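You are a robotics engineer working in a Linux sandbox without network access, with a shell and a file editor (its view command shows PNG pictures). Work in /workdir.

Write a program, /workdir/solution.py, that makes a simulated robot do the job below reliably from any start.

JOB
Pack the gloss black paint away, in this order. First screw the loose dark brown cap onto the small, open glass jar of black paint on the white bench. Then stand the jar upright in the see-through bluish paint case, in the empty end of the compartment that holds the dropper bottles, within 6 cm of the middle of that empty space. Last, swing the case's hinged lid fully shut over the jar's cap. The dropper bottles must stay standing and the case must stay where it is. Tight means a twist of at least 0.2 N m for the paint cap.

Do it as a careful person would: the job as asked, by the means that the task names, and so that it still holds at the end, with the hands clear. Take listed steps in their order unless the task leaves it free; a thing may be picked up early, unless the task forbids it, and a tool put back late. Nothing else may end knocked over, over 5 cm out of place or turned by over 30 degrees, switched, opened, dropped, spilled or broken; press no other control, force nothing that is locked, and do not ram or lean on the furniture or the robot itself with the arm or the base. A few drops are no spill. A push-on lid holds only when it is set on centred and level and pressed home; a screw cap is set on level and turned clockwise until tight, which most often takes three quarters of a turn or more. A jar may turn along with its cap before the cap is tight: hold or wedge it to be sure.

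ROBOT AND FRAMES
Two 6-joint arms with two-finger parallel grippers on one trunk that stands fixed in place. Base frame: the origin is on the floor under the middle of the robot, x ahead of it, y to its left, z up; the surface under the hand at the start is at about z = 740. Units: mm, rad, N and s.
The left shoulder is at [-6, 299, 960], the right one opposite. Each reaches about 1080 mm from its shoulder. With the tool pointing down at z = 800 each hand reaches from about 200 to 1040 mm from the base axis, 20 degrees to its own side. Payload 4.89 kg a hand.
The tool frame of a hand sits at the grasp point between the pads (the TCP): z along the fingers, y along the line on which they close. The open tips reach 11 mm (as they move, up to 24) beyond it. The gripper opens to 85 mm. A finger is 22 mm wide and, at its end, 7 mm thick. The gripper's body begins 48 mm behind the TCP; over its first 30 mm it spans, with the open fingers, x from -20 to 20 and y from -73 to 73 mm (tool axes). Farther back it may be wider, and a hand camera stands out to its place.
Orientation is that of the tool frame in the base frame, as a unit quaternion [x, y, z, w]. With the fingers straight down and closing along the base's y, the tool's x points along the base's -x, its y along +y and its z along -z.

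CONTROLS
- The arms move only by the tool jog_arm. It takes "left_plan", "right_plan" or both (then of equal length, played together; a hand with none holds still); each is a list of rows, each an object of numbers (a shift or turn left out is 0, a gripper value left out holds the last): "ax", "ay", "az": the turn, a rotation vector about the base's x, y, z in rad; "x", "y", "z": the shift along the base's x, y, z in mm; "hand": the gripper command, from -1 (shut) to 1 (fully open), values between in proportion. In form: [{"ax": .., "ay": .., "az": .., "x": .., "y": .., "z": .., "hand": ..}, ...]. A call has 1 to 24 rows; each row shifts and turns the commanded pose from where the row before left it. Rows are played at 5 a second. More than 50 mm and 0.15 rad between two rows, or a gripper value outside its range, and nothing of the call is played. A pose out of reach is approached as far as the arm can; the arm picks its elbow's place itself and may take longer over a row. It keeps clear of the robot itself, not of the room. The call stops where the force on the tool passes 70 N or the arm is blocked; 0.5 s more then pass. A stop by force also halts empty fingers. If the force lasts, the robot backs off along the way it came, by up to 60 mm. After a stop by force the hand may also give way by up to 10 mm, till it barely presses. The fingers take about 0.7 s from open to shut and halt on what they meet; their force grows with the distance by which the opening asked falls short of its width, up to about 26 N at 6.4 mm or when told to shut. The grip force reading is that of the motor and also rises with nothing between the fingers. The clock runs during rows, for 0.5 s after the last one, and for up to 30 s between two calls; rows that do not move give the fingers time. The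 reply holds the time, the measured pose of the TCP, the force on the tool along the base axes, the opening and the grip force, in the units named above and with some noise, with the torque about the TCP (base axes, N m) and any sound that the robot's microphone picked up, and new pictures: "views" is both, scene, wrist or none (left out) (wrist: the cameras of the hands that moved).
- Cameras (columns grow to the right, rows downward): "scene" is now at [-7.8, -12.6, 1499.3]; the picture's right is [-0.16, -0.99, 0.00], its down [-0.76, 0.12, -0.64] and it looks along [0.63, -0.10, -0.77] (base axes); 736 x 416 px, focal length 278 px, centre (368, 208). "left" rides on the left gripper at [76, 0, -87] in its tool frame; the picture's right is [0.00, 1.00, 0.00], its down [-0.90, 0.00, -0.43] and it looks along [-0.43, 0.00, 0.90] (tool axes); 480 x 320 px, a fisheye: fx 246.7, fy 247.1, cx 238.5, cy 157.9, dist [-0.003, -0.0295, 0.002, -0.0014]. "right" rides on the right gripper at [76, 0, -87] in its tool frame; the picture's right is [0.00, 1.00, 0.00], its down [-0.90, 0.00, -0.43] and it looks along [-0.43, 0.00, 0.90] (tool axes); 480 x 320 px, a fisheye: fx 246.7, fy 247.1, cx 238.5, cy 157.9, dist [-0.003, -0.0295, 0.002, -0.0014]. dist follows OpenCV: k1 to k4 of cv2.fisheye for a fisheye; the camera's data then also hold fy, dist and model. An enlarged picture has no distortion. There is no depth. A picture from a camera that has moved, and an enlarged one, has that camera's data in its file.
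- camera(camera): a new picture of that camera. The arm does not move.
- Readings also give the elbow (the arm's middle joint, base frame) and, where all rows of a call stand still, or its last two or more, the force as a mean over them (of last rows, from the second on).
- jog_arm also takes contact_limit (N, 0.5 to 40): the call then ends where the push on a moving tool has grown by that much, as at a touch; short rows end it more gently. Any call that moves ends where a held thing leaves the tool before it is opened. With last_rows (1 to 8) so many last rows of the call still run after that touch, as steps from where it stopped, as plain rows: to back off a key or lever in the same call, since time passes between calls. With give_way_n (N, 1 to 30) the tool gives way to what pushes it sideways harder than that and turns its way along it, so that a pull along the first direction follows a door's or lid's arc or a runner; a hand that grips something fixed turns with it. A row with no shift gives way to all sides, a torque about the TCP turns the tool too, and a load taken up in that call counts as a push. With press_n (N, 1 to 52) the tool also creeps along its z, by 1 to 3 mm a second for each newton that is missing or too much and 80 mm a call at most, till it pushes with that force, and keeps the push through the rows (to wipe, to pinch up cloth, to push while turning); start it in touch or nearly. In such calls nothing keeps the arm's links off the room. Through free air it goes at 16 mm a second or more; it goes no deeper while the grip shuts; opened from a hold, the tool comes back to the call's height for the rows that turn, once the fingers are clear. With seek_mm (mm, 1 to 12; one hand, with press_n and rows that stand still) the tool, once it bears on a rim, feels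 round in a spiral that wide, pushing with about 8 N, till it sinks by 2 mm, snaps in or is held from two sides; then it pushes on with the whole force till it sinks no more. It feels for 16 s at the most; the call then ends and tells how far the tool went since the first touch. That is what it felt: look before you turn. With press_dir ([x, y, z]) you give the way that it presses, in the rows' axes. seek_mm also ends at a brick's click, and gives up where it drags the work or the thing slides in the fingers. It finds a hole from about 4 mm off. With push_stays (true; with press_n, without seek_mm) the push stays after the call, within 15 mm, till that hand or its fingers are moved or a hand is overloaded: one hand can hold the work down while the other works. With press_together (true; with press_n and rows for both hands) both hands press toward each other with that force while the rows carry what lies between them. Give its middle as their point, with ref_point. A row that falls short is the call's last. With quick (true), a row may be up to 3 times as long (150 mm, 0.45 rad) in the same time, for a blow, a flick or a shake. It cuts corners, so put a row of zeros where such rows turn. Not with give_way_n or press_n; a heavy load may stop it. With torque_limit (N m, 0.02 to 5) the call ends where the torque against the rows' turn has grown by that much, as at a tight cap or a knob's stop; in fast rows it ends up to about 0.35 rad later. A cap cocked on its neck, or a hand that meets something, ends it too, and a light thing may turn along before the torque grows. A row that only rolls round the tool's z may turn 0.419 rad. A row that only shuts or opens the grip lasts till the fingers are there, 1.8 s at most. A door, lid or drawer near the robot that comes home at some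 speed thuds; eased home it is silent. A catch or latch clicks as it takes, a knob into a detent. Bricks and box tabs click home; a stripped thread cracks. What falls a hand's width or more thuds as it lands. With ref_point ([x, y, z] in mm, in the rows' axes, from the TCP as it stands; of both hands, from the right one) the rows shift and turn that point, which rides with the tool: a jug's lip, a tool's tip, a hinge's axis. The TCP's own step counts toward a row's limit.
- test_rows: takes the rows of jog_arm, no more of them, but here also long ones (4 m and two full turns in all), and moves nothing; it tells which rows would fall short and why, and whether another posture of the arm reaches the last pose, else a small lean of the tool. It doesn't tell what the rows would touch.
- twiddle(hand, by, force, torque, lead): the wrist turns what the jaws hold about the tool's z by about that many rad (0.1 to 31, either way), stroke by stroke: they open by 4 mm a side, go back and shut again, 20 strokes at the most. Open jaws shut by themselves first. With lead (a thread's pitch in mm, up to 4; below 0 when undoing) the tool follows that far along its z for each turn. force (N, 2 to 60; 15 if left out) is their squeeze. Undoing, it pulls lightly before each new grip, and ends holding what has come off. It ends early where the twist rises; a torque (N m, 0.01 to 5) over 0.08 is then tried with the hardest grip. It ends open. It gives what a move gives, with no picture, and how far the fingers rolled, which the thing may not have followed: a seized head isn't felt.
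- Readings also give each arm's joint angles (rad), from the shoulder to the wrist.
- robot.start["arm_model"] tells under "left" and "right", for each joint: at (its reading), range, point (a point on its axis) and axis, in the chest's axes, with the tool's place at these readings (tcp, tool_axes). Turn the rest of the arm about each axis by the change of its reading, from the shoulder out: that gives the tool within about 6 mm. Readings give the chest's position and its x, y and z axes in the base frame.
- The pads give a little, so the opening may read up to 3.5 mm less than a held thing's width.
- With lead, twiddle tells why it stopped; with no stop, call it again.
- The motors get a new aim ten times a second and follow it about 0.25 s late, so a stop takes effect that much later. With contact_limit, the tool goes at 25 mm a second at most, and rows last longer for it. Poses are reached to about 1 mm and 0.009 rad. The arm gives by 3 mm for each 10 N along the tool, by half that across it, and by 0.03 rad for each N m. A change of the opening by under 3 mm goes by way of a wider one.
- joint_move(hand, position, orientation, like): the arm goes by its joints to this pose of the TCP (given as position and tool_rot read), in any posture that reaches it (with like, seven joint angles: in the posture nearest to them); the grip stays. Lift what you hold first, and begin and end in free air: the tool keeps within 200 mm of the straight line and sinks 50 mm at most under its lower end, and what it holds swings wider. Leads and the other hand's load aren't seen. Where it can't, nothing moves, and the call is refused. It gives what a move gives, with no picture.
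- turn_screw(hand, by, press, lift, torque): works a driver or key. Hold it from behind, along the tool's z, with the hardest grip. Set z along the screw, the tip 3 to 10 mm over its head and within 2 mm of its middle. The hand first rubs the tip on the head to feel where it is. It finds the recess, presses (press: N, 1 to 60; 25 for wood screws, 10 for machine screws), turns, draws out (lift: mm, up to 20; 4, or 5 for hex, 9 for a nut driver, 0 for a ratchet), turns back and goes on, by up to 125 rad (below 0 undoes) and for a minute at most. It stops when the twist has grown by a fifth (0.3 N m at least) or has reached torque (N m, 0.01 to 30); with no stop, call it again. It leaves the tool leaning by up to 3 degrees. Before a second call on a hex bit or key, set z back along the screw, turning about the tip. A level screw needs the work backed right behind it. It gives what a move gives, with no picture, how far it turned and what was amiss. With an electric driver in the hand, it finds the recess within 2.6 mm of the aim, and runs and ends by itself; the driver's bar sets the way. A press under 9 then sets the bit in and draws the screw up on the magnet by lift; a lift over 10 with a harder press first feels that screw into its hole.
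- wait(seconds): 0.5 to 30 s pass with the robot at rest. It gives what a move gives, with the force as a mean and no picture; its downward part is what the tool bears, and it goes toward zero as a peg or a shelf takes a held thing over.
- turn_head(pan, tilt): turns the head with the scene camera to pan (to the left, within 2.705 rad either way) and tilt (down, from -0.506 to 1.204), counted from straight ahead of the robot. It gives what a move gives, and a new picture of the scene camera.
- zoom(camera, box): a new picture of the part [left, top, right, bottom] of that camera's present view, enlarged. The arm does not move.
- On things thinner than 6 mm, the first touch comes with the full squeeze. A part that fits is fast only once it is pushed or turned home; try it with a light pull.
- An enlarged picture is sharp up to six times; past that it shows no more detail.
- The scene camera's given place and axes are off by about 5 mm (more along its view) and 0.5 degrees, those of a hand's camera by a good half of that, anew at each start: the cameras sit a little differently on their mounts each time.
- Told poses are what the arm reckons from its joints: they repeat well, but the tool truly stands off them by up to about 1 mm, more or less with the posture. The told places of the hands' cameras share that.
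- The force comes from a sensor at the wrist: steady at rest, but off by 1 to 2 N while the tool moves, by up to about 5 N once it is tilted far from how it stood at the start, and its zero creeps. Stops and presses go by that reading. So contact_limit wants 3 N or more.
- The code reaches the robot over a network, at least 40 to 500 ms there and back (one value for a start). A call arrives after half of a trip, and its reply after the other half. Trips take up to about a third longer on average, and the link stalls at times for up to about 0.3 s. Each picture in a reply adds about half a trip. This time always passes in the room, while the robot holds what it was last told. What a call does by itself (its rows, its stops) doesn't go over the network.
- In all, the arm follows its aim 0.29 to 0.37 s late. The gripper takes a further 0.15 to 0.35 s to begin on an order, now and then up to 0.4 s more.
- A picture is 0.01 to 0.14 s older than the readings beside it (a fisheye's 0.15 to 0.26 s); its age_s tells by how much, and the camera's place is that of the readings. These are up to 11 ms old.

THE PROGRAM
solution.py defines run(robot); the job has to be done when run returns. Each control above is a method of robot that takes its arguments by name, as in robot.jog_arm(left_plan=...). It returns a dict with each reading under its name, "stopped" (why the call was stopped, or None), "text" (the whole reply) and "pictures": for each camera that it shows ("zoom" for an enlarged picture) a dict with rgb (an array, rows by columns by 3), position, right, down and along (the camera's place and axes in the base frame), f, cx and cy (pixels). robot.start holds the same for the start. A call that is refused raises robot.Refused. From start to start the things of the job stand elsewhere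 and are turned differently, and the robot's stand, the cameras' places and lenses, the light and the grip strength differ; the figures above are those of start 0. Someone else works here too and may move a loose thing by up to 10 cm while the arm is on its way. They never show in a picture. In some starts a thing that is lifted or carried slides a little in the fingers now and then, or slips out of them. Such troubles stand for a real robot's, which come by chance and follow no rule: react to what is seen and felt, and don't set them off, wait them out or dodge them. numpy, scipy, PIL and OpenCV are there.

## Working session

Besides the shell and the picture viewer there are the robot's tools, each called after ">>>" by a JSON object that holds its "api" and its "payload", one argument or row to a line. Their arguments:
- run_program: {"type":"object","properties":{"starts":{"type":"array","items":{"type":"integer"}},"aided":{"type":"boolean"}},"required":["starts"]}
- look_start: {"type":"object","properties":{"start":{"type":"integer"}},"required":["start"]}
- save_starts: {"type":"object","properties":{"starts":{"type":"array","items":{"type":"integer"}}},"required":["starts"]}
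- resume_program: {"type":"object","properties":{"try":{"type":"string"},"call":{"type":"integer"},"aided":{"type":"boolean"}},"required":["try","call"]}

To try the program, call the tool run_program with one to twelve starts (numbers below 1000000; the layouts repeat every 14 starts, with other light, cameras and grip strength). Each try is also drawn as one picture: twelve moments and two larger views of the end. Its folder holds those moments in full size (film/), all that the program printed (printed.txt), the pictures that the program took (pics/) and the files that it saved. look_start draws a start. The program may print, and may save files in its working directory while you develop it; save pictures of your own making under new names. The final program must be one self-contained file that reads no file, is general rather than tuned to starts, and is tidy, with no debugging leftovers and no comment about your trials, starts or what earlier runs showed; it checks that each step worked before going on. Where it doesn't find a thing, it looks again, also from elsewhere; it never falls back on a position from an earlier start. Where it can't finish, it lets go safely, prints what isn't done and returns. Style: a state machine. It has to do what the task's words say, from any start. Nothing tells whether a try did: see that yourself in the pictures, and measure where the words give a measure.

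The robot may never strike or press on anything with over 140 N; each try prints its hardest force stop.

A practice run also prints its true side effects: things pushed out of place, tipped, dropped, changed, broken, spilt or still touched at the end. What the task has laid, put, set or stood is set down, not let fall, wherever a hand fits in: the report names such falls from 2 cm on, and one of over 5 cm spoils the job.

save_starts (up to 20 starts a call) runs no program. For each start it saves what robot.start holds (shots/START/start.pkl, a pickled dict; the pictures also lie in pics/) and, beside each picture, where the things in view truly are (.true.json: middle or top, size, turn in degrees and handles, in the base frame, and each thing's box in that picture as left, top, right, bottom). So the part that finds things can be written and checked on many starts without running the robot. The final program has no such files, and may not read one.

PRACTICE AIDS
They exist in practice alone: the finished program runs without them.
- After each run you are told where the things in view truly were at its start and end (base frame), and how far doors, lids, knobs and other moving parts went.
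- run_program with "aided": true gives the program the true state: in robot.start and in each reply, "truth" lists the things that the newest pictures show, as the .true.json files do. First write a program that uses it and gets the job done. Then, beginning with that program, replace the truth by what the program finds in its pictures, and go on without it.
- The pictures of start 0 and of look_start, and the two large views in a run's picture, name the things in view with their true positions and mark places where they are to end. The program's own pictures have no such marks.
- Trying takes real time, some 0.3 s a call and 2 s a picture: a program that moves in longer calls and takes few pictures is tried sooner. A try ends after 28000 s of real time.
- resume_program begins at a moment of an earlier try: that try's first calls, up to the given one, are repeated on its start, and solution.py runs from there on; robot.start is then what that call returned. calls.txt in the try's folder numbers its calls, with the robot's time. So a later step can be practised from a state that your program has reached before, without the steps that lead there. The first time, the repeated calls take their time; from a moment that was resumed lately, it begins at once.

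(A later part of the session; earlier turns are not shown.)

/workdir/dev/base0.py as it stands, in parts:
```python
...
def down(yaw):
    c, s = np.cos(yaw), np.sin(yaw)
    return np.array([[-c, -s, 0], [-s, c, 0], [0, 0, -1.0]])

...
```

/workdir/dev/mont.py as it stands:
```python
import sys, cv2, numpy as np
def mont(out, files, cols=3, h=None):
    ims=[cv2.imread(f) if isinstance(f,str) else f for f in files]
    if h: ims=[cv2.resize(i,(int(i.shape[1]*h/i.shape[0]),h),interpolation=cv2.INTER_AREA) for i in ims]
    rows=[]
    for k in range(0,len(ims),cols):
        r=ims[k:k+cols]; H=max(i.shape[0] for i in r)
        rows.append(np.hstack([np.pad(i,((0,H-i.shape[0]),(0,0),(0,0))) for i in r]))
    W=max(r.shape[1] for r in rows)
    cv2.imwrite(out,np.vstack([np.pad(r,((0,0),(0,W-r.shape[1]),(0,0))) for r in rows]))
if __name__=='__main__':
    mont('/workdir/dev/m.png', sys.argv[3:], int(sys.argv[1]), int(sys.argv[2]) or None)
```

>>> {"api": "run_program", "payload": {
  "starts": [10],
  "aided": true
}}

```text
start 10: the program ran to its end; ended at 56 s after 39 calls; force stops 0; side effects: none; picture: runs/009_start10/film.png
truly, at the start (base frame, mm): paint jar middle [345.0, 822.0, 763.0], turned 75.0 degrees; paint case top [456.0, 285.0, 744.0], turned 180.0 degrees; paint case lid middle [561.0, 285.0, 948.0], turned to 100.0 degrees (shut 0.0, open 100.0); dropper bottle middle [388.0, 110.0, 784.0], turned -180.0 degrees; dropper bottle middle [441.0, 110.0, 784.0], turned -180.0 degrees; dropper bottle middle [388.0, 137.0, 784.0], turned -180.0 degrees; dropper bottle middle [468.0, 110.0, 784.0], turned -180.0 degrees; dropper bottle middle [441.0, 137.0, 784.0], turned -180.0 degrees; dropper bottle middle [495.0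, 110.0, 784.0], turned -180.0 degrees; dropper bottle middle [468.0, 137.0, 784.0], turned -180.0 degrees; dropper bottle middle [388.0, 163.0, 784.0], turned -180.0 degrees; dropper bottle middle [415.0, 163.0, 784.0], turned -180.0 degrees; dropper bottle middle [441.0, 163.0, 784.0], turned -180.0 degrees
truly, at the end (base frame, mm): paint jar middle [345.0, 822.0, 763.0], turned 75.0 degrees; paint case top [456.0, 285.0, 744.0], turned 180.0 degrees; paint case lid middle [561.0, 285.0, 948.0], turned to 100.0 degrees (shut 0.0, open 100.0); dropper bottle middle [441.0, 324.0, 784.0], turned -180.0 degrees; dropper bottle middle [468.0, 324.0, 784.0], turned -180.0 degrees; dropper bottle middle [441.0, 297.0, 784.0], turned -180.0 degrees; dropper bottle middle [468.0, 297.0, 784.0], turned -180.0 degrees; dropper bottle middle [441.0, 351.0, 784.0], turned -180.0 degrees; dropper bottle middle [414.0, 324.0, 784.0], turned -180.0 degrees; dropper bottle middle [468.0, 351.0, 784.0], turned -180.0 degrees; dropper bottle middle [495.0, 324.0, 784.0], turned -180.0 degrees; dropper bottle middle [441.0, 271.0, 784.0], turned -180.0 degrees; dropper bottle middle [495.0, 298.0, 784.0], turned -180.0 degrees; dropper bottle middle [468.0, 271.0, 784.0], turned -180.0 degrees; dropper bottle middle [414.0, 351.0, 784.0], turned -180.0 degrees; dropper bottle middle [495.0, 351.0, 784.0], turned -180.0 degrees
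truly, parts that move: paint case lid turns from 0 (shut) to 100 (open) degrees: 100 at the start, 100 to 100 on the way, 100 at the end; pressure knob turns from 0 (shut) to 240 (open) degrees: 120 at the start, 120 to 120 on the way, 120 at the end; compressor switch turns from -14 (shut) to 14 (open) degrees: -14 at the start, -14 to -14 on the way, -14 at the end; airbrush trigger slides from 0 (shut) to 4 (open) mm: -0 at the start, -0 to -0 on the way, -0 at the end
, 2.21, 2.389, 1.567, -0.942]
{'x': 0.3} 1 [430.4, 700.5, 849.7] [0.0, 1.0, -0.002, 0.001] [-0.942, 0.183, 0.0, 2.206, 2.388, 1.567, -0.942]
{'x': 0.3} 1 [430.9, 699.9, 849.7] [0.0, 1.0, -0.002, 0.001] [-0.941, 0.182, 0.0, 2.206, 2.388, 1.567, -0.941]
{'x': -0.3} 1 [430.8, 700.1, 849.7] [-0.001, 1.0, -0.002, 0.001] [-0.941, 0.182, 0.0, 2.206, 2.388, 1.567, -0.941]
{'x': -0.3} 1 [430.8, 700.1, 849.7] [0.0, 1.0, -0.002, 0.001] [-0.941, 0.182, 0.0, 2.206, 2.388, 1.567, -0.941]
{'y': 0.3} 1 [430.8, 700.1, 849.7] [0.0, 1.0, -0.002, 0.001] [-0.941, 0.182, 0.0, 2.206, 2.388, 1.567, -0.941]
{'y': 0.3} 1 [430.4, 701.0, 849.9] [-0.001, 1.0, -0.002, 0.001] [-0.944, 0.183, 0.0, 2.206, 2.388, 1.567, -0.942]
{'y': -0.3} 1 [430.4, 701.0, 849.9] [0.0, 1.0, -0.002, 0.001] [-0.942, 0.183, 0.0, 2.206, 2.388, 1.567, -0.942]
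{} 3 [430.4, 701.0, 849.9] [0.0, 1.0, -0.002, 0.001] [-0.942, 0.183, 0.0, 2.206, 2.388, 1.567, -0.942]
{'z': -2} 2 [430.5, 701.1, 846.0] [0.0, 1.0, -0.002, 0.001] [-0.942, 0.19, 0.0, 2.21, 2.4, 1.567, -0.942]
{'z': -2} 2 [430.2, 700.8, 841.7] [0.0, 1.0, -0.002, 0.001] [-0.942, 0.199, 0.0, 2.213, 2.412, 1.567, -0.942]
{'z': -2} 2 [430.4, 700.9, 838.1] [0.0, 1.0, -0.002, 0.001] [-0.942, 0.208, 0.0, 2.217, 2.424, 1.567, -0.942]
{'z': -2} 2 [430.4, 701.1, 833.9] [0.0, 1.0, -0.002, 0.001] [-0.942, 0.218, 0.0, 2.22, 2.438, 1.567, -0.942]
{'z': 2} 2 [430.3, 701.1, 837.7] [0.0, 1.0, -0.002, 0.001] [-0.942, 0.209, 0.0, 2.218, 2.426, 1.567, -0.942]
{'x': 20} 2 [470.4, 700.2, 837.7] [-0.001, 1.0, -0.002, 0.0] [-0.874, 0.272, 0.0, 2.129, 2.398, 1.569, -0.873]
{'x': -20} 2 [430.3, 699.8, 838.2] [0.0, 1.0, -0.002, 0.002] [-0.942, 0.206, 0.0, 2.22, 2.426, 1.566, -0.942]
{'y': 20} 2 [430.7, 740.9, 837.9] [0.0, 1.0, -0.002, 0.001] [-0.993, 0.258, 0.0, 2.147, 2.405, 1.567, -0.991]
{'y': -20} 2 [430.1, 700.2, 837.5] [-0.001, 1.0, -0.001, 0.001] [-0.942, 0.208, 0.0, 2.22, 2.428, 1.567, -0.941]
{'x': 20} 2 [470.0, 700.1, 837.5] [0.0, 1.0, -0.002, 0.0] [-0.873, 0.272, 0.0, 2.129, 2.4, 1.569, -0.873]
{'x': -20} 2 [429.9, 700.2, 837.7] [0.0, 1.0, -0.002, 0.002] [-0.944, 0.208, 0.0, 2.22, 2.428, 1.566, -0.942]
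t=50.5 right [449.5, 99.5, 1099.4] [-0.707, 0.707, 0.001, 0.001] F [0.2, 0.0, -0.5] T [0.0, 0.02, 0.0] w 85.3 0.0 stop None
t=52.9 right [449.7, 316.7, 1099.8] [-0.706, 0.708, 0.001, 0.001] F [-0.1, 0.0, -0.1] T [0.01, -0.01, 0.0] w 42.5 0.0 stop None
t=55.4 left [430.5, 600.3, 1100.4] [-0.001, 1.0, 0.003, 0.004] F [-1.0, -0.3, 0.2] T [0.02, -0.12, 0.0] w 32.4 0.1 stop None
```

```bash
cd /workdir; d=$(ls -d runs/* | tail -1); grep -v '^t=' $d/printed.txt | sed 's/np.float64//g' | cut -c1-700 | head -22; cd $d;  python3 ../../dev/mont.py 3 400 v0.png v1.png v2.png v4.png g0.png g1.png
```

```text
('airbrush', (189.0), (606.0), (827.0)) ([28.0, 152.0, 70.0], -76.0, [790.0, 864.0])
('airbrush holder', (167.0), (619.0), (791.0)) ([77.0, 89.0, 101.0], -90.0, [740.0, 841.0])
('paint cap', (-6.0), (475.0), (748.0)) ([33.0, 33.0, 17.0], -90.0, [740.0, 757.0])
('paint jar', (-111.0), (537.0), (763.0)) ([34.0, 34.0, 47.0], 75.0, [740.0, 787.0])
('paint stirrer', (109.0), (369.0), (742.0)) ([151.0, 8.0, 5.0], -92.0, [740.0, 745.0])
('paint stirrer', (145.0), (379.0), (742.0)) ([151.0, 8.0, 5.0], -86.0, [740.0, 745.0])
('spare airbrush', (242.0), (797.0), (820.0)) ([27.0, 152.0, 70.0], 162.0, [744.0, 896.0])
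('spare mixing cup', (189.0), (300.0), (759.0)) ([44.0, 43.0, 38.0], -50.0, [740.0, 778.0])
('spare mixing cup', (234.0), (255.0), (759.0)) ([44.0, 43.0, 38.0], -10.0, [740.0, 778.0])
('spare mixing cup', (254.0), (335.0), (759.0)) ([44.0, 43.0, 38.0], -90.0, [740.0, 778.0])
[(-68, -42), (-68, -15), (-68, 12), (-41, -68), (-41, -42), (-41, 12), (-41, 39), (-14, -68), (-14, -42), (-14, -15), (-14, 12), (12, -15), (12, 12), (39, -68), (39, -42), (39, -15), (39, 12), (39, 39), (39, 66), (66, -68), (66, -42), (66, -15), (66, 12), (66, 39), (66, 66)]
{} 1 [429.6, 700.1, 849.9] [0.0, 1.0, -0.002, 0.001] [-0.944, 0.18, 0.0, 2.21, 2.389, 1.567, -0.942]
{'x': 0.3} 1 [429.6, 700.1, 849.9] [0.0, 1.0, -0.002, 0.001] [-0.944, 0.18, 0.0, 2.21, 2.389, 1.567, -0.942]
{'x': 0.3} 1 [430.4, 700.5, 849.7] [0.0, 1.0, -0.002, 0.001] [-0.942, 0.183, 0.0, 2.206, 2.388, 1.567, -0.942]
{'x': 0.3} 1 [430.9, 699.9, 849.7] [0.0, 1.0, -0.002, 0.001] [-0.941, 0.182, 0.0, 2.206, 2.388, 1.567, -0.941]
{'x': -0.3} 1 [430.8, 700.1, 849.7] [-0.001, 1.0, -0.002, 0.001] [-0.941, 0.182, 0.0, 2.206, 2.388, 1.567, -0.941]
{'x': -0.3} 1 [430.8, 700.1, 849.7] [0.0, 1.0, -0.002, 0.001] [-0.941, 0.182, 0.0, 2.206, 2.388, 1.567, -0.941]
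{'y': 0.3} 1 [430.8, 700.1, 849.7] [0.0, 1.0, -0.002, 0.001] [-0.941, 0.182, 0.0, 2.206, 2.388, 1.567, -0.941]
{'y': 0.3} 1 [430.4, 701.0, 849.9] [-0.001, 1.0, -0.002, 0.001] [-0.944, 0.183, 0.0, 2.206, 2.388, 1.567, -0.942]
{'y': -0.3} 1 [430.4, 701.0, 849.9] [0.0, 1.0, -0.002, 0.001] [-0.942, 0.183, 0.0, 2.206, 2.388, 1.567, -0.942]
{} 3 [430.4, 701.0, 849.9] [0.0, 1.0, -0.002, 0.001] [-0.942, 0.183, 0.0, 2.206, 2.388, 1.567, -0.942]
{'z': -2} 2 [430.5, 701.1, 846.0] [0.0, 1.0, -0.002, 0.001] [-0.942, 0.19, 0.0, 2.21, 2.4, 1.567, -0.942]
```

View /workdir/dev/m.png

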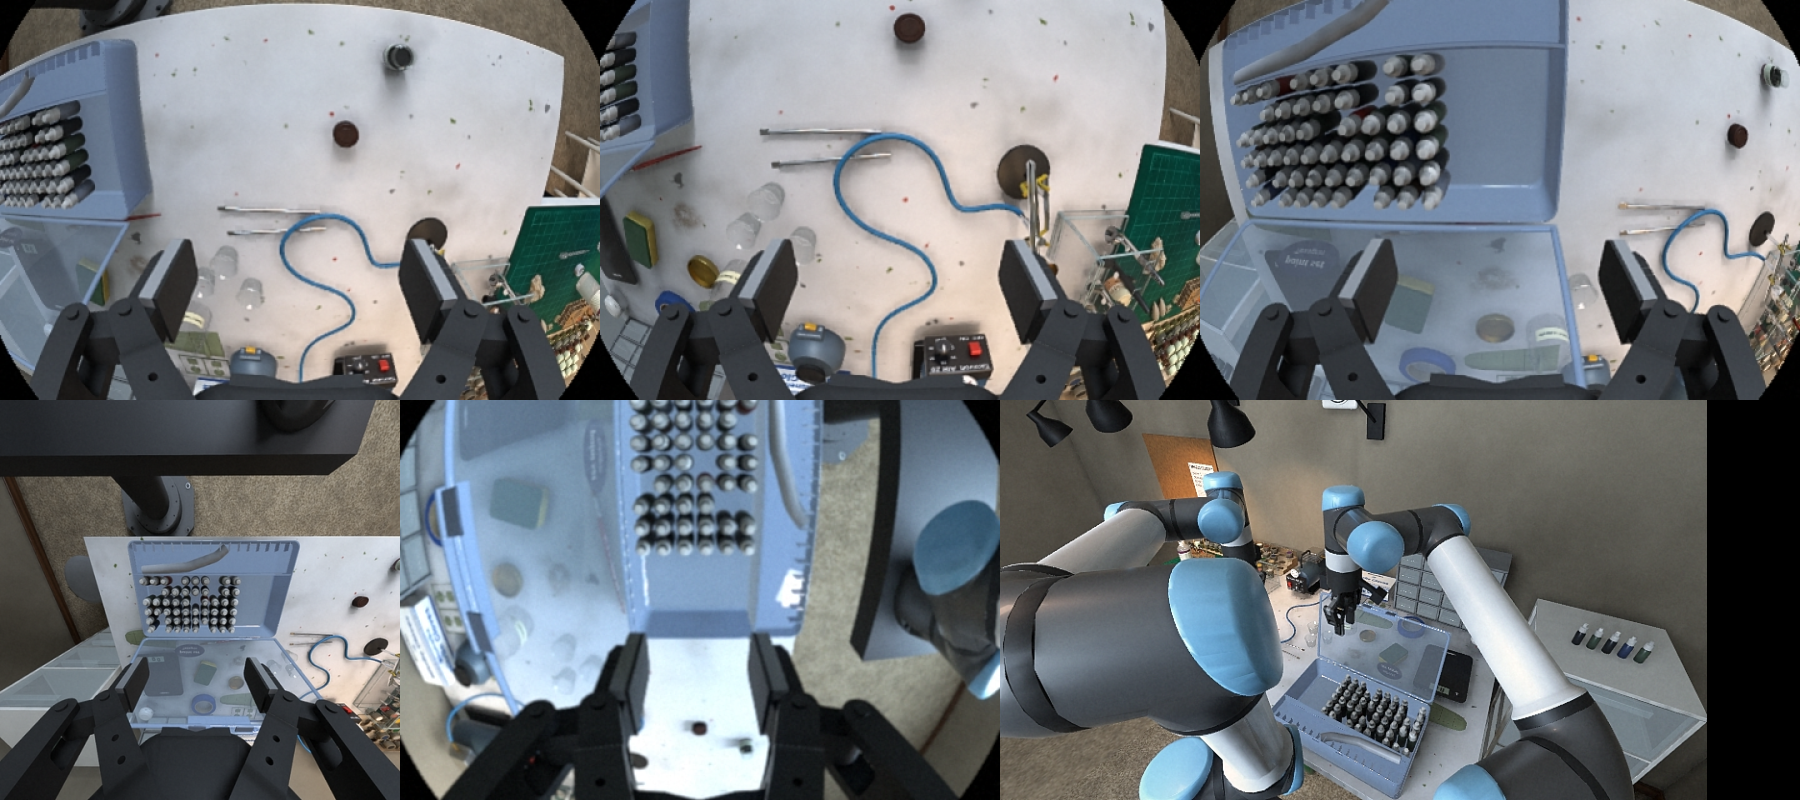

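```bash
cd /workdir; cat > dev/t1.py <<'EOF'
import pickle, numpy as np, cv2
def project(p, P):
    d = P - p['position']; x, y, z = d@p['right'], d@p['down'], d@p['along']
    return np.stack([p['cx']+p['f']*x/z, p['cy']+p['f']*y/z], -1)
ims=[]
for k in range(3):
    p, r = pickle.load(open(f'runs/006_start11/n{k}.pkl','rb'))
    print(p['position'], p['f'])
    g = (np.arange(400)-199.5)*0.125
    X, Y = np.meshgrid(737+g, 180+g)
    uv = project(p, np.stack([X, Y, X*0+787], -1)).astype(np.float32)
    im = cv2.remap(p['rgb'], uv[...,0], uv[...,1], cv2.INTER_LINEAR)
    gr = im.astype(np.float32).mean(-1)
    best=None
    for cx in np.arange(170,230,1.):
        for cy in np.arange(170,230,1.):
            pol = cv2.warpPolar(gr,(160,90),(cx,cy),160,cv2.WARP_POLAR_LINEAR+cv2.INTER_LINEAR)
            s = (np.diff(np.median(pol,0))**2).sum()
            if best is None or s>best[0]: best=(s,cx,cy,np.median(pol,0))
    print((best[1]-199.5)*.125,(best[2]-199.5)*.125, [(i*.125,int(v)) for i,v in enumerate(best[3]) if i>=76 and i%2==0 and i<140])
    ims.append(np.clip(im[:,:,::-1]*1.6,0,255).astype(np.uint8))
cv2.imwrite('dev/m.png', np.hstack(ims))
for i in range(14):
    s=pickle.load(open(f'shots/{i}/start.pkl','rb'))
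    print(i, s['left_tool_rot'], s['left_joint angles'], s['right_tool_rot'], s['right_joint angles'])
EOF
python3 dev/t1.py
```

```text
[736.2 179.4 915.7] 913.0
-3.1875 0.4375 [(9.5, 43), (9.75, 46), (10.0, 47), (10.25, 57), (10.5, 58), (10.75, 61), (11.0, 64), (11.25, 78), (11.5, 82), (11.75, 81), (12.0, 88), (12.25, 86), (12.5, 109), (12.75, 111), (13.0, 98), (13.25, 127), (13.5, 115), (13.75, 132), (14.0, 125), (14.25, 138), (14.5, 138), (14.75, 141), (15.0, 134), (15.25, 136), (15.5, 126), (15.75, 132), (16.0, 138), (16.25, 141), (16.5, 149), (16.75, 150), (17.0, 155), (17.25, 154)]
[737.3 180.2 916.5] 913.0
3.6875 -1.5625 [(9.5, 8), (9.75, 9), (10.0, 18), (10.25, 33), (10.5, 34), (10.75, 74), (11.0, 80), (11.25, 80), (11.5, 79), (11.75, 46), (12.0, 61), (12.25, 76), (12.5, 98), (12.75, 104), (13.0, 87), (13.25, 72), (13.5, 49), (13.75, 66), (14.0, 121), (14.25, 144), (14.5, 145), (14.75, 147), (15.0, 148), (15.25, 149), (15.5, 150), (15.75, 151), (16.0, 150), (16.25, 152), (16.5, 152), (16.75, 153), (17.0, 154), (17.25, 155)]
[736.1 180.5 916.8] 913.0
-0.4375 2.8125 [(9.5, 82), (9.75, 80), (10.0, 80), (10.25, 83), (10.5, 107), (10.75, 85), (11.0, 119), (11.25, 133), (11.5, 138), (11.75, 149), (12.0, 144), (12.25, 148), (12.5, 145), (12.75, 150), (13.0, 150), (13.25, 153), (13.5, 156), (13.75, 155), (14.0, 156), (14.25, 157), (14.5, 157), (14.75, 157), (15.0, 159), (15.25, 158), (15.5, 160), (15.75, 160), (16.0, 161), (16.25, 163), (16.5, 162), (16.75, 163), (17.0, 165), (17.25, 164)]
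0 [0.0, 1.0, 0.0, 0.0] [0.496, -0.106, 0.0, 1.396, 1.29, 1.571, 0.496] [0.0, 1.0, 0.0, 0.0] [0.241, -0.141, 0.0, 1.454, 1.314, 1.571, 0.241]
1 [0.0, 1.0, 0.001, 0.0] [0.407, -0.199, 0.0, 1.424, 1.225, 1.573, 0.407] [0.0, 1.0, 0.0, 0.0] [0.073, -0.089, 0.0, 1.529, 1.44, 1.571, 0.073]
2 [0.0, 1.0, 0.0, 0.0] [-0.079, -0.204, 0.0, 1.511, 1.307, 1.571, -0.079] [0.0, 1.0, 0.0, 0.0] [0.293, -0.091, 0.0, 1.431, 1.339, 1.571, 0.295]
3 [0.0, 1.0, 0.0, 0.0] [0.283, -0.091, 0.0, 1.377, 1.286, 1.571, 0.283] [0.0, 1.0, 0.001, -0.001] [0.133, -0.222, 0.0, 1.417, 1.196, 1.569, 0.133]
4 [0.0, 1.0, 0.0, 0.0] [-0.363, -0.426, 0.0, 1.73, 1.304, 1.571, -0.363] [0.0, 1.0, 0.0, 0.0] [0.661, 0.091, 0.0, 1.239, 1.332, 1.571, 0.661]
5 [-0.001, 1.0, 0.0, 0.001] [0.403, -0.173, 0.0, 1.309, 1.138, 1.571, 0.405] [0.0, 1.0, 0.0, -0.001] [0.042, -0.098, 0.0, 1.431, 1.333, 1.571, 0.042]
6 [0.001, 1.0, 0.0, 0.0] [-0.543, -0.073, 0.0, 1.386, 1.311, 1.571, -0.545] [0.0, 1.0, 0.0, 0.001] [0.731, 0.22, 0.0, 0.96, 1.182, 1.573, 0.731]
7 [0.0, 1.0, 0.0, 0.0] [-0.379, -0.377, 0.0, 1.508, 1.131, 1.571, -0.38] [0.0, 1.0, 0.0, 0.0] [0.696, 0.14, 0.0, 1.162, 1.304, 1.571, 0.695]
8 [0.0, 1.0, 0.001, 0.0] [-1.686, -0.253, 0.0, 1.463, 1.211, 1.571, -1.686] [0.0, 1.0, 0.0, 0.0] [0.593, 0.236, 0.0, 1.229, 1.466, 1.571, 0.593]
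9 [-0.001, 1.0, 0.0, 0.0] [-1.691, -0.304, 0.0, 1.695, 1.391, 1.571, -1.691] [0.0, 1.0, 0.0, 0.0] [0.754, 0.183, 0.0, 1.293, 1.478, 1.571, 0.754]
10 [0.0, 1.0, 0.0, 0.0] [-0.538, -0.443, 0.0, 1.499, 1.056, 1.571, -0.538] [-0.001, 1.0, -0.001, 0.0] [0.667, 0.08, 0.0, 1.356, 1.435, 1.571, 0.665]
11 [-0.001, 1.0, 0.0, 0.0] [0.393, -0.216, 0.0, 1.435, 1.218, 1.571, 0.394] [-0.001, 1.0, 0.0, -0.001] [0.443, -0.157, 0.0, 1.391, 1.232, 1.571, 0.442]
12 [0.0, 1.0, 0.0, 0.0] [0.422, -0.175, 0.0, 1.377, 1.204, 1.571, 0.422] [0.0, 1.0, 0.0, -0.001] [0.356, -0.246, 0.0, 1.419, 1.171, 1.571, 0.356]
13 [0.0, 1.0, 0.001, 0.0] [-0.84, -0.199, 0.0, 1.599, 1.401, 1.571, -0.84] [0.0, 1.0, 0.0, 0.0] [0.703, 0.157, 0.0, 1.126, 1.283, 1.571, 0.703]
```

View /workdir/dev/m.png

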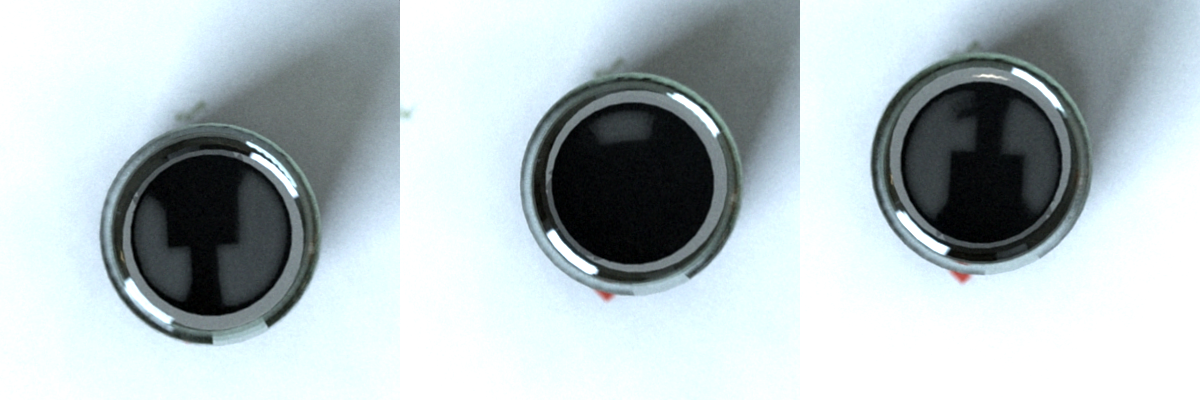

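```bash
mkdir -p /workdir/src; cd /workdir/src; cat > a_head.py <<'EOF'
"""Cap the paint jar, stand it in the paint case and shut the case's lid.

The left hand finds the things, sets the cap on and runs it down. The right hand holds the
jar for the last, tight twist and afterwards guides the lid down. Lengths are in mm.
"""
import cv2
import numpy as np
from scipy import ndimage, optimize
from scipy.spatial.transform import Rotation

UP = np.array([0.0, 0.0, 1.0])
BENCH = 740.0

# The jar and its cap.
JAR_RADIUS, JAR_HEIGHT = 17.0, 47.0
CAP_RADIUS, CAP_HEIGHT = 16.5, 17.0
CAPPED_HEIGHT = 50.0
SEAT_DEPTH = 11.0               # how far the cap drops over the neck before its thread takes
TIGHT_TWIST = 0.30              # N m, comfortably above the 0.2 asked for

# The case, from the middle of its bottle compartment: u toward the hinge, v to the left.
CASE_FRONT, CASE_BACK, CASE_SIDE = -155.0, 84.0, 194.0
CASE_FLOOR, CASE_RIM = BENCH + 4, BENCH + 87
LID_LENGTH, LID_OPEN = 240.0, np.radians(100)

# The hands.
FINGER_TIP = 23.5               # reach of the nearly shut tips beyond the TCP
CAP_GRIP = 26.5                 # height of the TCP over the rim of a held cap
CAMERA_OUT = 76.0               # the hand camera's distance from the tool's axis
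HOVER = BENCH + 85              # TCP height at which a held cap just clears the jar
ROLL_LIMIT = 2.9


class Trouble(Exception):
    """A step did not work and there is no way left to mend it."""


# ---------------------------------------------------------------- geometry

def unit(vector):
    return vector / np.linalg.norm(vector)


def heading(angle):
    return np.array([np.cos(angle), np.sin(angle), 0.0])


def at(place, z):
    return np.array([place[0], place[1], z], float)


def apart(a, b):
    """Distance between two places, seen from above."""
    return float(np.hypot(a[0] - b[0], a[1] - b[1]))


def wrap(angle):
    return (angle + np.pi) % (2 * np.pi) - np.pi


def turn(rotation_vector):
    return Rotation.from_rotvec(rotation_vector).as_matrix()


def tool_axes(yaw, lean=0.0):
    """Fingers down and the camera behind them as seen along yaw; lean swings the tips forward."""
    ahead, left = heading(yaw), heading(yaw + np.pi / 2)
    return turn(-lean * left) @ np.column_stack([-ahead, left, -UP])


def yaw_of(axes):
    return float(np.arctan2(-axes[0, 1], axes[1, 1]))


def box_distance(points, low, high):
    """Signed distance of points from an axis-parallel box."""
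    out = np.maximum(np.array(low) - points, points - np.array(high))
    return np.linalg.norm(np.maximum(out, 0), axis=-1) + np.minimum(out.max(axis=-1), 0)


class Case:
    """Where the paint case stands and how far its lid is open."""

    def __init__(self, x, y, yaw):
        self.origin, self.yaw = np.array([x, y, 0.0]), yaw
        self.u, self.v = heading(yaw), heading(yaw + np.pi / 2)
        self.axes = np.column_stack([self.u, self.v, UP])
        self.lid = LID_OPEN

    def world(self, points):
        return np.asarray(points, float) @ self.axes.T + self.origin

    def local(self, points):
        return (np.asarray(points, float) - self.origin) @ self.axes

    def distance(self, points):
        """Distance of points from the case's body and lid."""
        local = self.local(points)
        body = box_distance(local, [CASE_FRONT, -CASE_SIDE, 0], [CASE_BACK, CASE_SIDE, CASE_RIM])
        on_lid = (local - [CASE_BACK, 0, CASE_RIM]) @ turn([0, self.lid, 0])
        lid = box_distance(on_lid, [-LID_LENGTH - 5, -CASE_SIDE, -10], [0, CASE_SIDE, 8])
        return np.minimum(body, lid)


EOF
cat > c_motion.py <<'EOF'
# ---------------------------------------------------------------- arms

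def hand_balls(width):
    """Balls (x, y, z, radius in the tool frame) that cover a hand opened to this width."""
    half = width / 2
    tip = FINGER_TIP - 13 * (width / 85) ** 3
    balls = [(0, 0, -72, 26), (0, 0, -105, 42), (0, 0, -145, 44), (0, 0, -190, 44),
             (45, 0, -105, 18), (CAMERA_OUT + 4, 0, -96, 26)]
    for side in (-1, 1):
        for x in (-7, 7):
            balls += [(x, side * (half + 3.5), tip - z, 4.5) for z in (4.5, 16, 28)]
            balls.append((x, side * (half + 9), tip - 42, 10))
        balls += [(0, side * (half / 2 + 27), tip - 57, 16), (0, side * (half / 2 + 36), tip - 72, 17),
                  (0, side * 50, -72, 20)]
    return np.array(balls, float)


class Arm:
    """Closed-form posture of one arm, elbow up, as it stands at the start."""

    def __init__(self, start, hand):
        model = start["arm_model"][hand]
        point = np.array(model["point"]) + start["chest position"]
        tcp = np.array(model["tcp"]) + start["chest position"]
        normal = np.array(model["axis"][1])
        self.base = point[0]
        self.upper, self.fore = (np.linalg.norm(np.cross(point[b] - point[a], normal))
                                 for a, b in ((1, 3), (3, 4)))
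        self.offset = (point[5] - point[0]) @ normal
        self.wrist = abs((point[6] - point[5]) @ model["axis"][5])
        self.tool = abs((tcp - point[5]) @ model["axis"][6])

    def posture(self, place, axes):
        """The last joint's roll and balls that cover the links; None if out of easy reach."""
        centre = place - self.tool * axes[:, 2]
        out = centre - self.base
        distance = np.hypot(out[0], out[1])
        if distance < abs(self.offset) + 90:
            return None
        plane = np.arctan2(out[1], out[0]) - np.arcsin(self.offset / distance)
        ahead, normal = heading(plane), heading(plane + np.pi / 2)
        link = np.cross(axes[:, 2], normal)
        if np.linalg.norm(link) < 0.35:
            return None
        link = unit(link)
        second = centre - self.wrist * link
        first = second - self.offset * normal
        span = np.linalg.norm(first - self.base)
        if not 200 < span < self.upper + self.fore - 3:
            return None
        rise = (np.arctan2(first[2] - self.base[2], (first - self.base) @ ahead)
                + np.arccos((self.upper ** 2 + span ** 2 - self.fore ** 2) / (2 * self.upper * span)))
        elbow = self.base + self.upper * (np.cos(rise) * ahead + np.sin(rise) * UP)
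        side = self.offset * normal
        links = [(self.base + side, elbow + side, 62, 7), (elbow, first, 50, 8),
                 (first - 0.15 * side, second + 0.1 * side, 48, 4), (second, centre + 15 * link, 48, 3)]
        balls = np.vstack([np.column_stack([np.linspace(a, b, n), np.full(n, r)]) for a, b, r, n in links])
        roll = np.arctan2(np.cross(axes[:, 0], link) @ axes[:, 2], -link @ axes[:, 0])
        return roll, balls


class Body:
    """The robot: its latest readings, and moves that keep clear of the things it knows of."""

    def __init__(self, robot):
        self.robot = robot
        self.reading = robot.start
        self.arms = {hand: Arm(robot.start, hand) for hand in ("left", "right")}
        self.case = None
        self.loose = {}             # name: ball (x, y, z, radius) of a small thing standing free
        self.load = {"left": 0.0, "right": 0.0}     # how far a held thing reaches beyond the TCP
        self.clicks = 0

    def call(self, control, **arguments):
        reply = getattr(self.robot, control)(**arguments)
        if "left_position" in reply:
            self.reading = reply
        self.clicks += "click" in str(reply.get("heard", ""))
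        return reply

    def place(self, hand):
        return np.array(self.reading[hand + "_position"], float)

    def axes(self, hand):
        return Rotation.from_quat(self.reading[hand + "_tool_rot"]).as_matrix()

    def width(self, hand):
        return self.reading[hand + "_width"]

    def balls(self, hand, place, axes, width):
        """Balls that cover the whole arm in this pose; None if it can't take the pose."""
        posture = self.arms[hand].posture(place, axes)
        if posture is None or abs(posture[0]) > np.pi - 0.08:
            return None
        local = hand_balls(width)
        if self.load[hand]:
            ring = [(11 * np.cos(a), 11 * np.sin(a), self.load[hand] - 6, 6) for a in np.arange(8) * np.pi / 4]
            local = np.vstack([local, ring])
        return np.vstack([np.column_stack([local[:, :3] @ axes.T + place, local[:, 3]]), posture[1]])

    def room(self, hand, place, axes, width=None, spare=()):
        """The least gap between the arm in this pose and anything known, but for the names in spare."""
        balls = self.balls(hand, place, axes, self.width(hand) if width is None else width)
        if balls is None:
            return -np.inf
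        centres, radii = balls[:, :3], balls[:, 3]
        gaps = [np.inf]
        if "bench" not in spare:
            gaps.append((centres[:, 2] - radii).min() - BENCH)
        if self.case and "case" not in spare:
            gaps.append((self.case.distance(centres) - radii).min())
        for name, (x, y, top, radius) in self.loose.items():
            if name not in spare:
                beside = np.hypot(centres[:, 0] - x, centres[:, 1] - y) - radius
                gaps.append((np.maximum(beside, centres[:, 2] - top) - radii).min())
        other = "right" if hand == "left" else "left"
        if other not in spare:
            theirs = self.balls(other, self.place(other), self.axes(other), self.width(other))
            if theirs is not None:
                between = np.linalg.norm(centres[:, None] - theirs[:, :3], axis=2)
                gaps.append((between - radii[:, None] - theirs[:, 3]).min() - 15)
        return min(gaps)

    def roll(self, hand, place, axes):
        posture = self.arms[hand].posture(place, axes)
        return None if posture is None else posture[0]

    def line(self, hand, start, end, step):
        """Poses from start to end, at most a row apart, turning the way the last joint allows."""
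        (place, axes), (goal, goal_axes) = start, end
        swing = np.cross(axes[:, 2], goal_axes[:, 2])
        swing *= np.arctan2(np.linalg.norm(swing), axes[:, 2] @ goal_axes[:, 2]) / (np.linalg.norm(swing) + 1e-12)
        twist = Rotation.from_matrix((turn(swing) @ axes).T @ goal_axes).as_rotvec()[2]
        rolls = self.roll(hand, place, axes), self.roll(hand, goal, goal_axes)
        if None not in rolls:
            twist += 2 * np.pi * np.round((rolls[1] - rolls[0] - twist) / (2 * np.pi))
        count = int(np.ceil(max(np.linalg.norm(goal - place) / step, np.hypot(np.linalg.norm(swing), twist) / 0.14, 1)))
        shares = np.ones(1) if count == 1 else np.r_[0.5, np.ones(count - 1), 0.5]
        return [(place + s * (goal - place), turn(s * swing) @ axes @ turn(s * twist * UP))
                for s in np.cumsum(shares) / shares.sum()]

    def jog(self, hand, rows, **options):
        """Play rows; returns why they were stopped, or None."""
        for first in range(0, len(rows), 24):
            stopped = self.call("jog_arm", **{hand + "_plan": rows[first:first + 24]}, **options)["stopped"]
            if stopped:
                return stopped
        return None

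    def follow(self, hand, poses, rest=0, **options):
        """Go through poses that lie at most a row apart, then stand still for some rows."""
        rows, before = [], (self.place(hand), self.axes(hand))
        for pose in poses:
            change = np.r_[pose[0] - before[0], Rotation.from_matrix(pose[1] @ before[1].T).as_rotvec()]
            rows.append(dict(zip(("x", "y", "z", "ax", "ay", "az"), change.tolist())))
            before = pose
        return self.jog(hand, rows + [{"x": 0.0}] * rest, **options)

    def move(self, hand, place, axes=None, step=30, **options):
        """Go straight to a pose; returns why the move was stopped, or None."""
        start = self.place(hand), self.axes(hand)
        end = np.asarray(place, float), start[1] if axes is None else axes
        return self.follow(hand, self.line(hand, start, end, step), **options)

    def route(self, hand, place, axes, spare=(), margin=4):
        """Corner poses of the lowest free way to a pose; None if there is none."""
        start, end = (self.place(hand), self.axes(hand)), (np.asarray(place, float), axes)
        margin = min(margin, self.room(hand, *start, spare=spare) - 0.5, self.room(hand, *end, spare=spare) - 0.5)
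        if margin == -np.inf:
            return None
        ways = [[end]]
        for z in (HOVER, BENCH + 130, BENCH + 200, BENCH + 370):
            high_start, high_end = at(start[0], max(z, start[0][2])), at(place, max(z, place[2]))
            ways.append([(high_start, start[1]), (high_end, axes), end])
            if self.case:
                for u in (-40, -120):
                    via = (high_start + high_end) / 2
                    via = via + min(0, u - self.case.local(via)[0]) * self.case.u
                    ways.append([(high_start, start[1]), (via, start[1]), (via, axes), (high_end, axes), end])
        for way in ways:
            legs = zip([start] + way, way)
            if all(self.room(hand, *pose, spare=spare) >= margin
                   for leg in legs for pose in self.line(hand, *leg, 15)):
                return way
        return None

    def travel(self, hand, place, axes, step=40, spare=(), rest=0):
        """Go to a pose round the known things; returns why the hand stopped short, or None."""
        way = self.route(hand, place, axes, spare)
        if way is None:
            return "no free way"
        poses, start = [], (self.place(hand), self.axes(hand))
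        for corner in way:
            if np.linalg.norm(corner[0] - start[0]) > 0.01 or not np.allclose(corner[1], start[1]):
                poses += self.line(hand, start, corner, step)
            start = corner
        stopped = self.follow(hand, poses, rest=max(rest, not poses))
        if not stopped and np.linalg.norm(self.place(hand) - place) > 4:
            stopped = self.move(hand, place, axes, rest=2)
            if not stopped and np.linalg.norm(self.place(hand) - place) > 4:
                return "fell short"
        return stopped

    def settle(self, hand, place, axes, within=0.35):
        """Work off what the joints' friction leaves between the tool and its aim."""
        for _ in range(5):
            if apart(self.place(hand), place) < within and abs(self.place(hand)[2] - place[2]) < 1:
                break
            self.move(hand, self.place(hand) + 0.8 * (place - self.place(hand)), axes)

    def grip(self, hand, width):
        """Open to a width, or shut with the whole force if it is 0; returns the opening."""
        self.jog(hand, [{"hand": float(width / 42.5 - 1)}])
        return self.width(hand)


EOF
cat > ../dev/simbody.py <<'EOF'
import pickle, numpy as np, sys
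ns = {}
def load(parts=('a_head', 'c_motion')):
    exec(''.join(open(f'/workdir/src/{p}.py').read() for p in parts), ns)
    return ns
class Fake:
    def __init__(s, i): s.start = pickle.load(open(f'/workdir/shots/{i}/start.pkl', 'rb'))
CASES = {i: (560, -156, -np.pi/4) for i in (0, 1, 3, 5, 11, 12)}
CASES[2] = (595.4, -120.6, -np.pi/4)
CASES.update({i: (456, 285, 0) for i in (6, 7, 9, 10)}); CASES.update({i: (506, 235, 0) for i in (4, 8, 13)})
EOF
cd ..; cat > dev/t2.py <<'EOF'
import sys; sys.path.insert(0, 'dev')
from simbody import *
globals().update(load())
for i in (0, 2, 10, 4):
    b = Body(Fake(i)); b.case = c = Case(*CASES[i])
    for h in ('left', 'right'):
        r, balls = b.arms[h].posture(b.place(h), b.axes(h)); print(h, round(r, 3), b.reading[h+'_joint angles'][-1], balls[7], b.reading[h+'_elbow'])
    for z in (860, 870, 880):
      for t in (20, 30):
        out = []
        for ang in range(20, 91, 10):
            yaw = c.yaw + np.radians(ang)
            grip = c.world([-15, 134, z])
            R = tool_axes(yaw, np.radians(90-t))
            L = (grip + (59.5-11)*UP, tool_axes(yaw+np.pi))
            bl = b.balls('left', *L, 33); br = b.balls('right', grip - 8*R[:, 2], R, 50)
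            if bl is None or br is None: out.append((ang, None)); continue
            d = np.linalg.norm(bl[:, None, :3]-br[:, :3], axis=2) - bl[:, None, 3] - br[:, 3]
            out.append((ang, int(b.room('right', grip - 8*R[:, 2], R, 60, spare=('left',))), int(b.room('left', *L, 33, spare=('right',))), int(d.min()), int(d[24:, :].min()), round(float(b.roll('left', *L)), 1), round(float(b.roll('right', grip, R)), 1)))
        print(i, z, t, out)
EOF
python3 dev/t2.py
```

```text
left -0.496 0.496 [  20.45090194  441.3949887  1382.4177097    50.        ] [17.1, 434.9, 1383.0]
right 0.242 0.241 [   2.08539532 -434.26766085 1380.54215995   50.        ] [0.0, -427.9, 1381.1]
0 860 20 [(20, None), (30, -32, 24, 11, 40, 2.9, 0.4), (40, -32, 31, 11, 40, 2.7, 0.3), (50, -32, 41, 11, 40, 2.6, 0.1), (60, -32, 51, 11, 40, 2.4, 0.1), (70, -32, 47, 11, 40, 2.2, -0.0), (80, -32, 45, 11, 40, 2.0, -0.1), (90, -32, 44, 11, 40, 1.9, -0.2)]
0 860 30 [(20, None), (30, -10, 24, 7, 35, 2.9, 0.5), (40, -10, 31, 7, 35, 2.7, 0.4), (50, -10, 41, 7, 35, 2.6, 0.2), (60, -10, 51, 7, 35, 2.4, 0.1), (70, -10, 47, 7, 35, 2.2, -0.0), (80, -14, 45, 7, 35, 2.0, -0.2), (90, -23, 44, 7, 35, 1.9, -0.3)]
0 870 20 [(20, None), (30, -22, 25, 11, 40, 2.9, 0.4), (40, -22, 33, 11, 40, 2.7, 0.3), (50, -22, 43, 11, 40, 2.6, 0.1), (60, -22, 53, 11, 40, 2.4, 0.1), (70, -22, 49, 11, 40, 2.2, -0.0), (80, -22, 47, 11, 40, 2.0, -0.1), (90, -28, 46, 11, 40, 1.9, -0.2)]
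0 870 30 [(20, None), (30, 0, 25, 7, 35, 2.9, 0.5), (40, 0, 33, 7, 35, 2.7, 0.4), (50, 0, 43, 7, 35, 2.6, 0.2), (60, 0, 53, 7, 35, 2.4, 0.1), (70, 0, 49, 7, 35, 2.2, -0.0), (80, -13, 47, 7, 35, 2.0, -0.2), (90, -23, 46, 7, 35, 1.9, -0.3)]
0 880 20 [(20, None), (30, -12, 27, 11, 40, 2.9, 0.4), (40, -12, 35, 11, 40, 2.7, 0.3), (50, -12, 45, 11, 40, 2.6, 0.1), (60, -12, 54, 11, 40, 2.4, 0.1), (70, -12, 51, 11, 40, 2.2, -0.0), (80, -19, 49, 11, 40, 2.0, -0.1), (90, -27, 48, 11, 40, 1.9, -0.2)]
0 880 30 [(20, None), (30, 9, 27, 7, 35, 2.9, 0.5), (40, 9, 35, 7, 35, 2.7, 0.4), (50, 9, 45, 7, 35, 2.6, 0.2), (60, 9, 54, 7, 35, 2.4, 0.1), (70, 9, 51, 7, 35, 2.2, -0.0), (80, -11, 49, 7, 35, 2.0, -0.2), (90, -22, 48, 7, 35, 1.9, -0.3)]
left 0.08 -0.079 [ -25.67094843  412.8492877  1376.0456563    50.        ] [-25.1, 406.0, 1376.0]
right 0.295 0.295 [  23.12386357 -431.45806015 1382.99618737   50.        ] [21.1, -424.0, 1383.1]
2 860 20 [(20, None), (30, -32, 24, 11, 40, 3.0, 0.4), (40, -32, 31, 11, 40, 2.8, 0.3), (50, -32, 41, 11, 40, 2.6, 0.2), (60, -32, 51, 11, 40, 2.4, 0.1), (70, -32, 47, 11, 40, 2.3, -0.0), (80, -32, 45, 11, 40, 2.1, -0.1), (90, -37, 44, 11, 40, 1.9, -0.2)]
2 860 30 [(20, None), (30, -10, 24, 7, 35, 3.0, 0.5), (40, -10, 31, 7, 35, 2.8, 0.4), (50, -10, 41, 7, 35, 2.6, 0.2), (60, -10, 51, 7, 35, 2.4, 0.1), (70, -10, 47, 7, 35, 2.3, -0.0), (80, -22, 45, 7, 35, 2.1, -0.2), (90, -32, 44, 7, 35, 1.9, -0.3)]
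2 870 20 [(20, None), (30, -22, 25, 11, 40, 3.0, 0.4), (40, -22, 33, 11, 40, 2.8, 0.3), (50, -22, 43, 11, 40, 2.6, 0.2), (60, -22, 53, 11, 40, 2.4, 0.1), (70, -22, 49, 11, 40, 2.3, -0.0), (80, -29, 47, 11, 40, 2.1, -0.1), (90, -37, 46, 11, 40, 1.9, -0.2)]
2 870 30 [(20, None), (30, 0, 25, 7, 35, 3.0, 0.5), (40, 0, 33, 7, 35, 2.8, 0.4), (50, 0, 43, 7, 35, 2.6, 0.2), (60, 0, 53, 7, 35, 2.4, 0.1), (70, 0, 49, 7, 35, 2.3, -0.0), (80, -20, 47, 7, 35, 2.1, -0.2), (90, -31, 46, 7, 35, 1.9, -0.3)]
2 880 20 [(20, None), (30, -12, 27, 11, 40, 3.0, 0.4), (40, -12, 35, 11, 40, 2.8, 0.3), (50, -12, 45, 11, 40, 2.6, 0.2), (60, -12, 54, 11, 40, 2.4, 0.1), (70, -12, 51, 11, 40, 2.3, -0.0), (80, -28, 49, 11, 40, 2.1, -0.1), (90, -36, 48, 11, 40, 1.9, -0.2)]
2 880 30 [(20, None), (30, 9, 27, 7, 35, 3.0, 0.5), (40, 9, 35, 7, 35, 2.8, 0.4), (50, 9, 45, 7, 35, 2.6, 0.2), (60, 9, 54, 7, 35, 2.4, 0.1), (70, 8, 51, 7, 35, 2.3, -0.0), (80, -18, 49, 7, 35, 2.1, -0.2), (90, -31, 48, 7, 35, 1.9, -0.3)]
left 0.537 -0.538 [ -96.52706834  326.64597265 1343.61844059   50.        ] [-92.9, 321.0, 1343.9]
right 0.665 0.665 [  86.92462746 -398.97596966 1383.31244701   50.        ] [82.1, -393.9, 1383.8]
10 860 20 [(20, None), (30, -32, 24, 11, 23, 3.0, 0.2), (40, -32, 31, 11, 40, 2.8, 0.1), (50, -32, 41, 11, 40, 2.6, 0.1), (60, -32, 51, 11, 40, 2.5, -0.0), (70, -32, 47, 11, 40, 2.3, -0.1), (80, -32, 45, 11, 40, 2.1, -0.2), (90, -32, 44, 11, 40, 1.9, -0.3)]
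10 860 30 [(20, None), (30, -10, 24, 7, 17, 3.0, 0.3), (40, -10, 31, 7, 35, 2.8, 0.2), (50, -10, 41, 7, 35, 2.6, 0.1), (60, -10, 51, 7, 35, 2.5, -0.0), (70, -10, 47, 7, 35, 2.3, -0.1), (80, -10, 45, 7, 35, 2.1, -0.3), (90, -10, 44, 7, 35, 1.9, -0.4)]
10 870 20 [(20, None), (30, -22, 25, 11, 20, 3.0, 0.2), (40, -22, 33, 11, 40, 2.8, 0.1), (50, -22, 43, 11, 40, 2.6, 0.1), (60, -22, 53, 11, 40, 2.5, -0.0), (70, -22, 49, 11, 40, 2.3, -0.1), (80, -22, 47, 11, 40, 2.1, -0.2), (90, -22, 46, 11, 40, 1.9, -0.3)]
10 870 30 [(20, None), (30, 0, 25, 7, 13, 3.0, 0.3), (40, 0, 33, 7, 35, 2.8, 0.2), (50, 0, 43, 7, 35, 2.6, 0.1), (60, 0, 53, 7, 35, 2.5, -0.0), (70, 0, 49, 7, 35, 2.3, -0.1), (80, 0, 47, 7, 35, 2.1, -0.3), (90, 0, 46, 7, 35, 1.9, -0.4)]
10 880 20 [(20, None), (30, -12, 27, 11, 18, 3.0, 0.2), (40, -12, 35, 11, 40, 2.8, 0.1), (50, -12, 45, 11, 40, 2.6, 0.1), (60, -12, 54, 11, 40, 2.5, -0.0), (70, -12, 51, 11, 40, 2.3, -0.1), (80, -12, 49, 11, 40, 2.1, -0.2), (90, -12, 48, 11, 40, 1.9, -0.3)]
10 880 30 [(20, None), (30, 9, 27, 7, 9, 3.0, 0.3), (40, 9, 35, 7, 35, 2.8, 0.2), (50, 9, 45, 7, 35, 2.6, 0.1), (60, 9, 54, 7, 35, 2.5, -0.0), (70, 9, 51, 7, 35, 2.3, -0.1), (80, 9, 49, 7, 35, 2.1, -0.3), (90, 1, 48, 7, 35, 1.9, -0.4)]
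left 0.364 -0.363 [-104.02322973  357.48262261 1346.94567465   50.        ] [-101.0, 351.0, 1346.9]
right 0.662 0.661 [  90.66439883 -396.19585255 1383.1098302    50.        ] [85.8, -390.9, 1382.9]
4 860 20 [(20, -32, 18, 11, 40, 3.0, 0.3), (30, -32, 24, 11, 40, 2.8, 0.2), (40, -32, 31, 11, 40, 2.6, 0.1), (50, -32, 41, 11, 40, 2.5, 0.0), (60, -32, 51, 11, 40, 2.3, -0.1), (70, -32, 47, 11, 40, 2.1, -0.1), (80, -32, 45, 11, 40, 1.9, -0.2), (90, -32, 44, 11, 40, 1.8, -0.4)]
4 860 30 [(20, -10, 18, 7, 35, 3.0, 0.4), (30, -10, 24, 7, 35, 2.8, 0.3), (40, -10, 31, 7, 35, 2.6, 0.1), (50, -10, 41, 7, 35, 2.5, 0.0), (60, -10, 51, 7, 35, 2.3, -0.1), (70, -10, 47, 7, 35, 2.1, -0.2), (80, -10, 45, 7, 35, 1.9, -0.3), (90, -10, 44, 7, 35, 1.8, -0.5)]
4 870 20 [(20, -22, 20, 11, 40, 3.0, 0.3), (30, -22, 25, 11, 40, 2.8, 0.2), (40, -22, 33, 11, 40, 2.6, 0.1), (50, -22, 43, 11, 40, 2.5, 0.0), (60, -22, 53, 11, 40, 2.3, -0.1), (70, -22, 49, 11, 40, 2.1, -0.1), (80, -22, 47, 11, 40, 1.9, -0.2), (90, -22, 46, 11, 40, 1.8, -0.4)]
4 870 30 [(20, 0, 20, 7, 35, 3.0, 0.4), (30, 0, 25, 7, 35, 2.8, 0.3), (40, 0, 33, 7, 35, 2.6, 0.1), (50, 0, 43, 7, 35, 2.5, 0.0), (60, 0, 53, 7, 35, 2.3, -0.1), (70, 0, 49, 7, 35, 2.1, -0.2), (80, 0, 47, 7, 35, 1.9, -0.3), (90, 0, 46, 7, 35, 1.8, -0.5)]
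4 880 20 [(20, -12, 21, 11, 40, 3.0, 0.3), (30, -12, 27, 11, 40, 2.8, 0.2), (40, -12, 35, 11, 40, 2.6, 0.1), (50, -12, 45, 11, 40, 2.5, 0.0), (60, -12, 54, 11, 40, 2.3, -0.1), (70, -12, 51, 11, 40, 2.1, -0.1), (80, -12, 49, 11, 40, 1.9, -0.2), (90, -12, 48, 11, 40, 1.8, -0.4)]
4 880 30 [(20, 9, 21, 7, 35, 3.0, 0.4), (30, 9, 27, 7, 35, 2.8, 0.3), (40, 9, 35, 7, 35, 2.6, 0.1), (50, 9, 45, 7, 35, 2.5, 0.0), (60, 9, 54, 7, 35, 2.3, -0.1), (70, 9, 51, 7, 35, 2.1, -0.2), (80, 9, 49, 7, 35, 1.9, -0.3), (90, 9, 48, 7, 35, 1.8, -0.5)]
```

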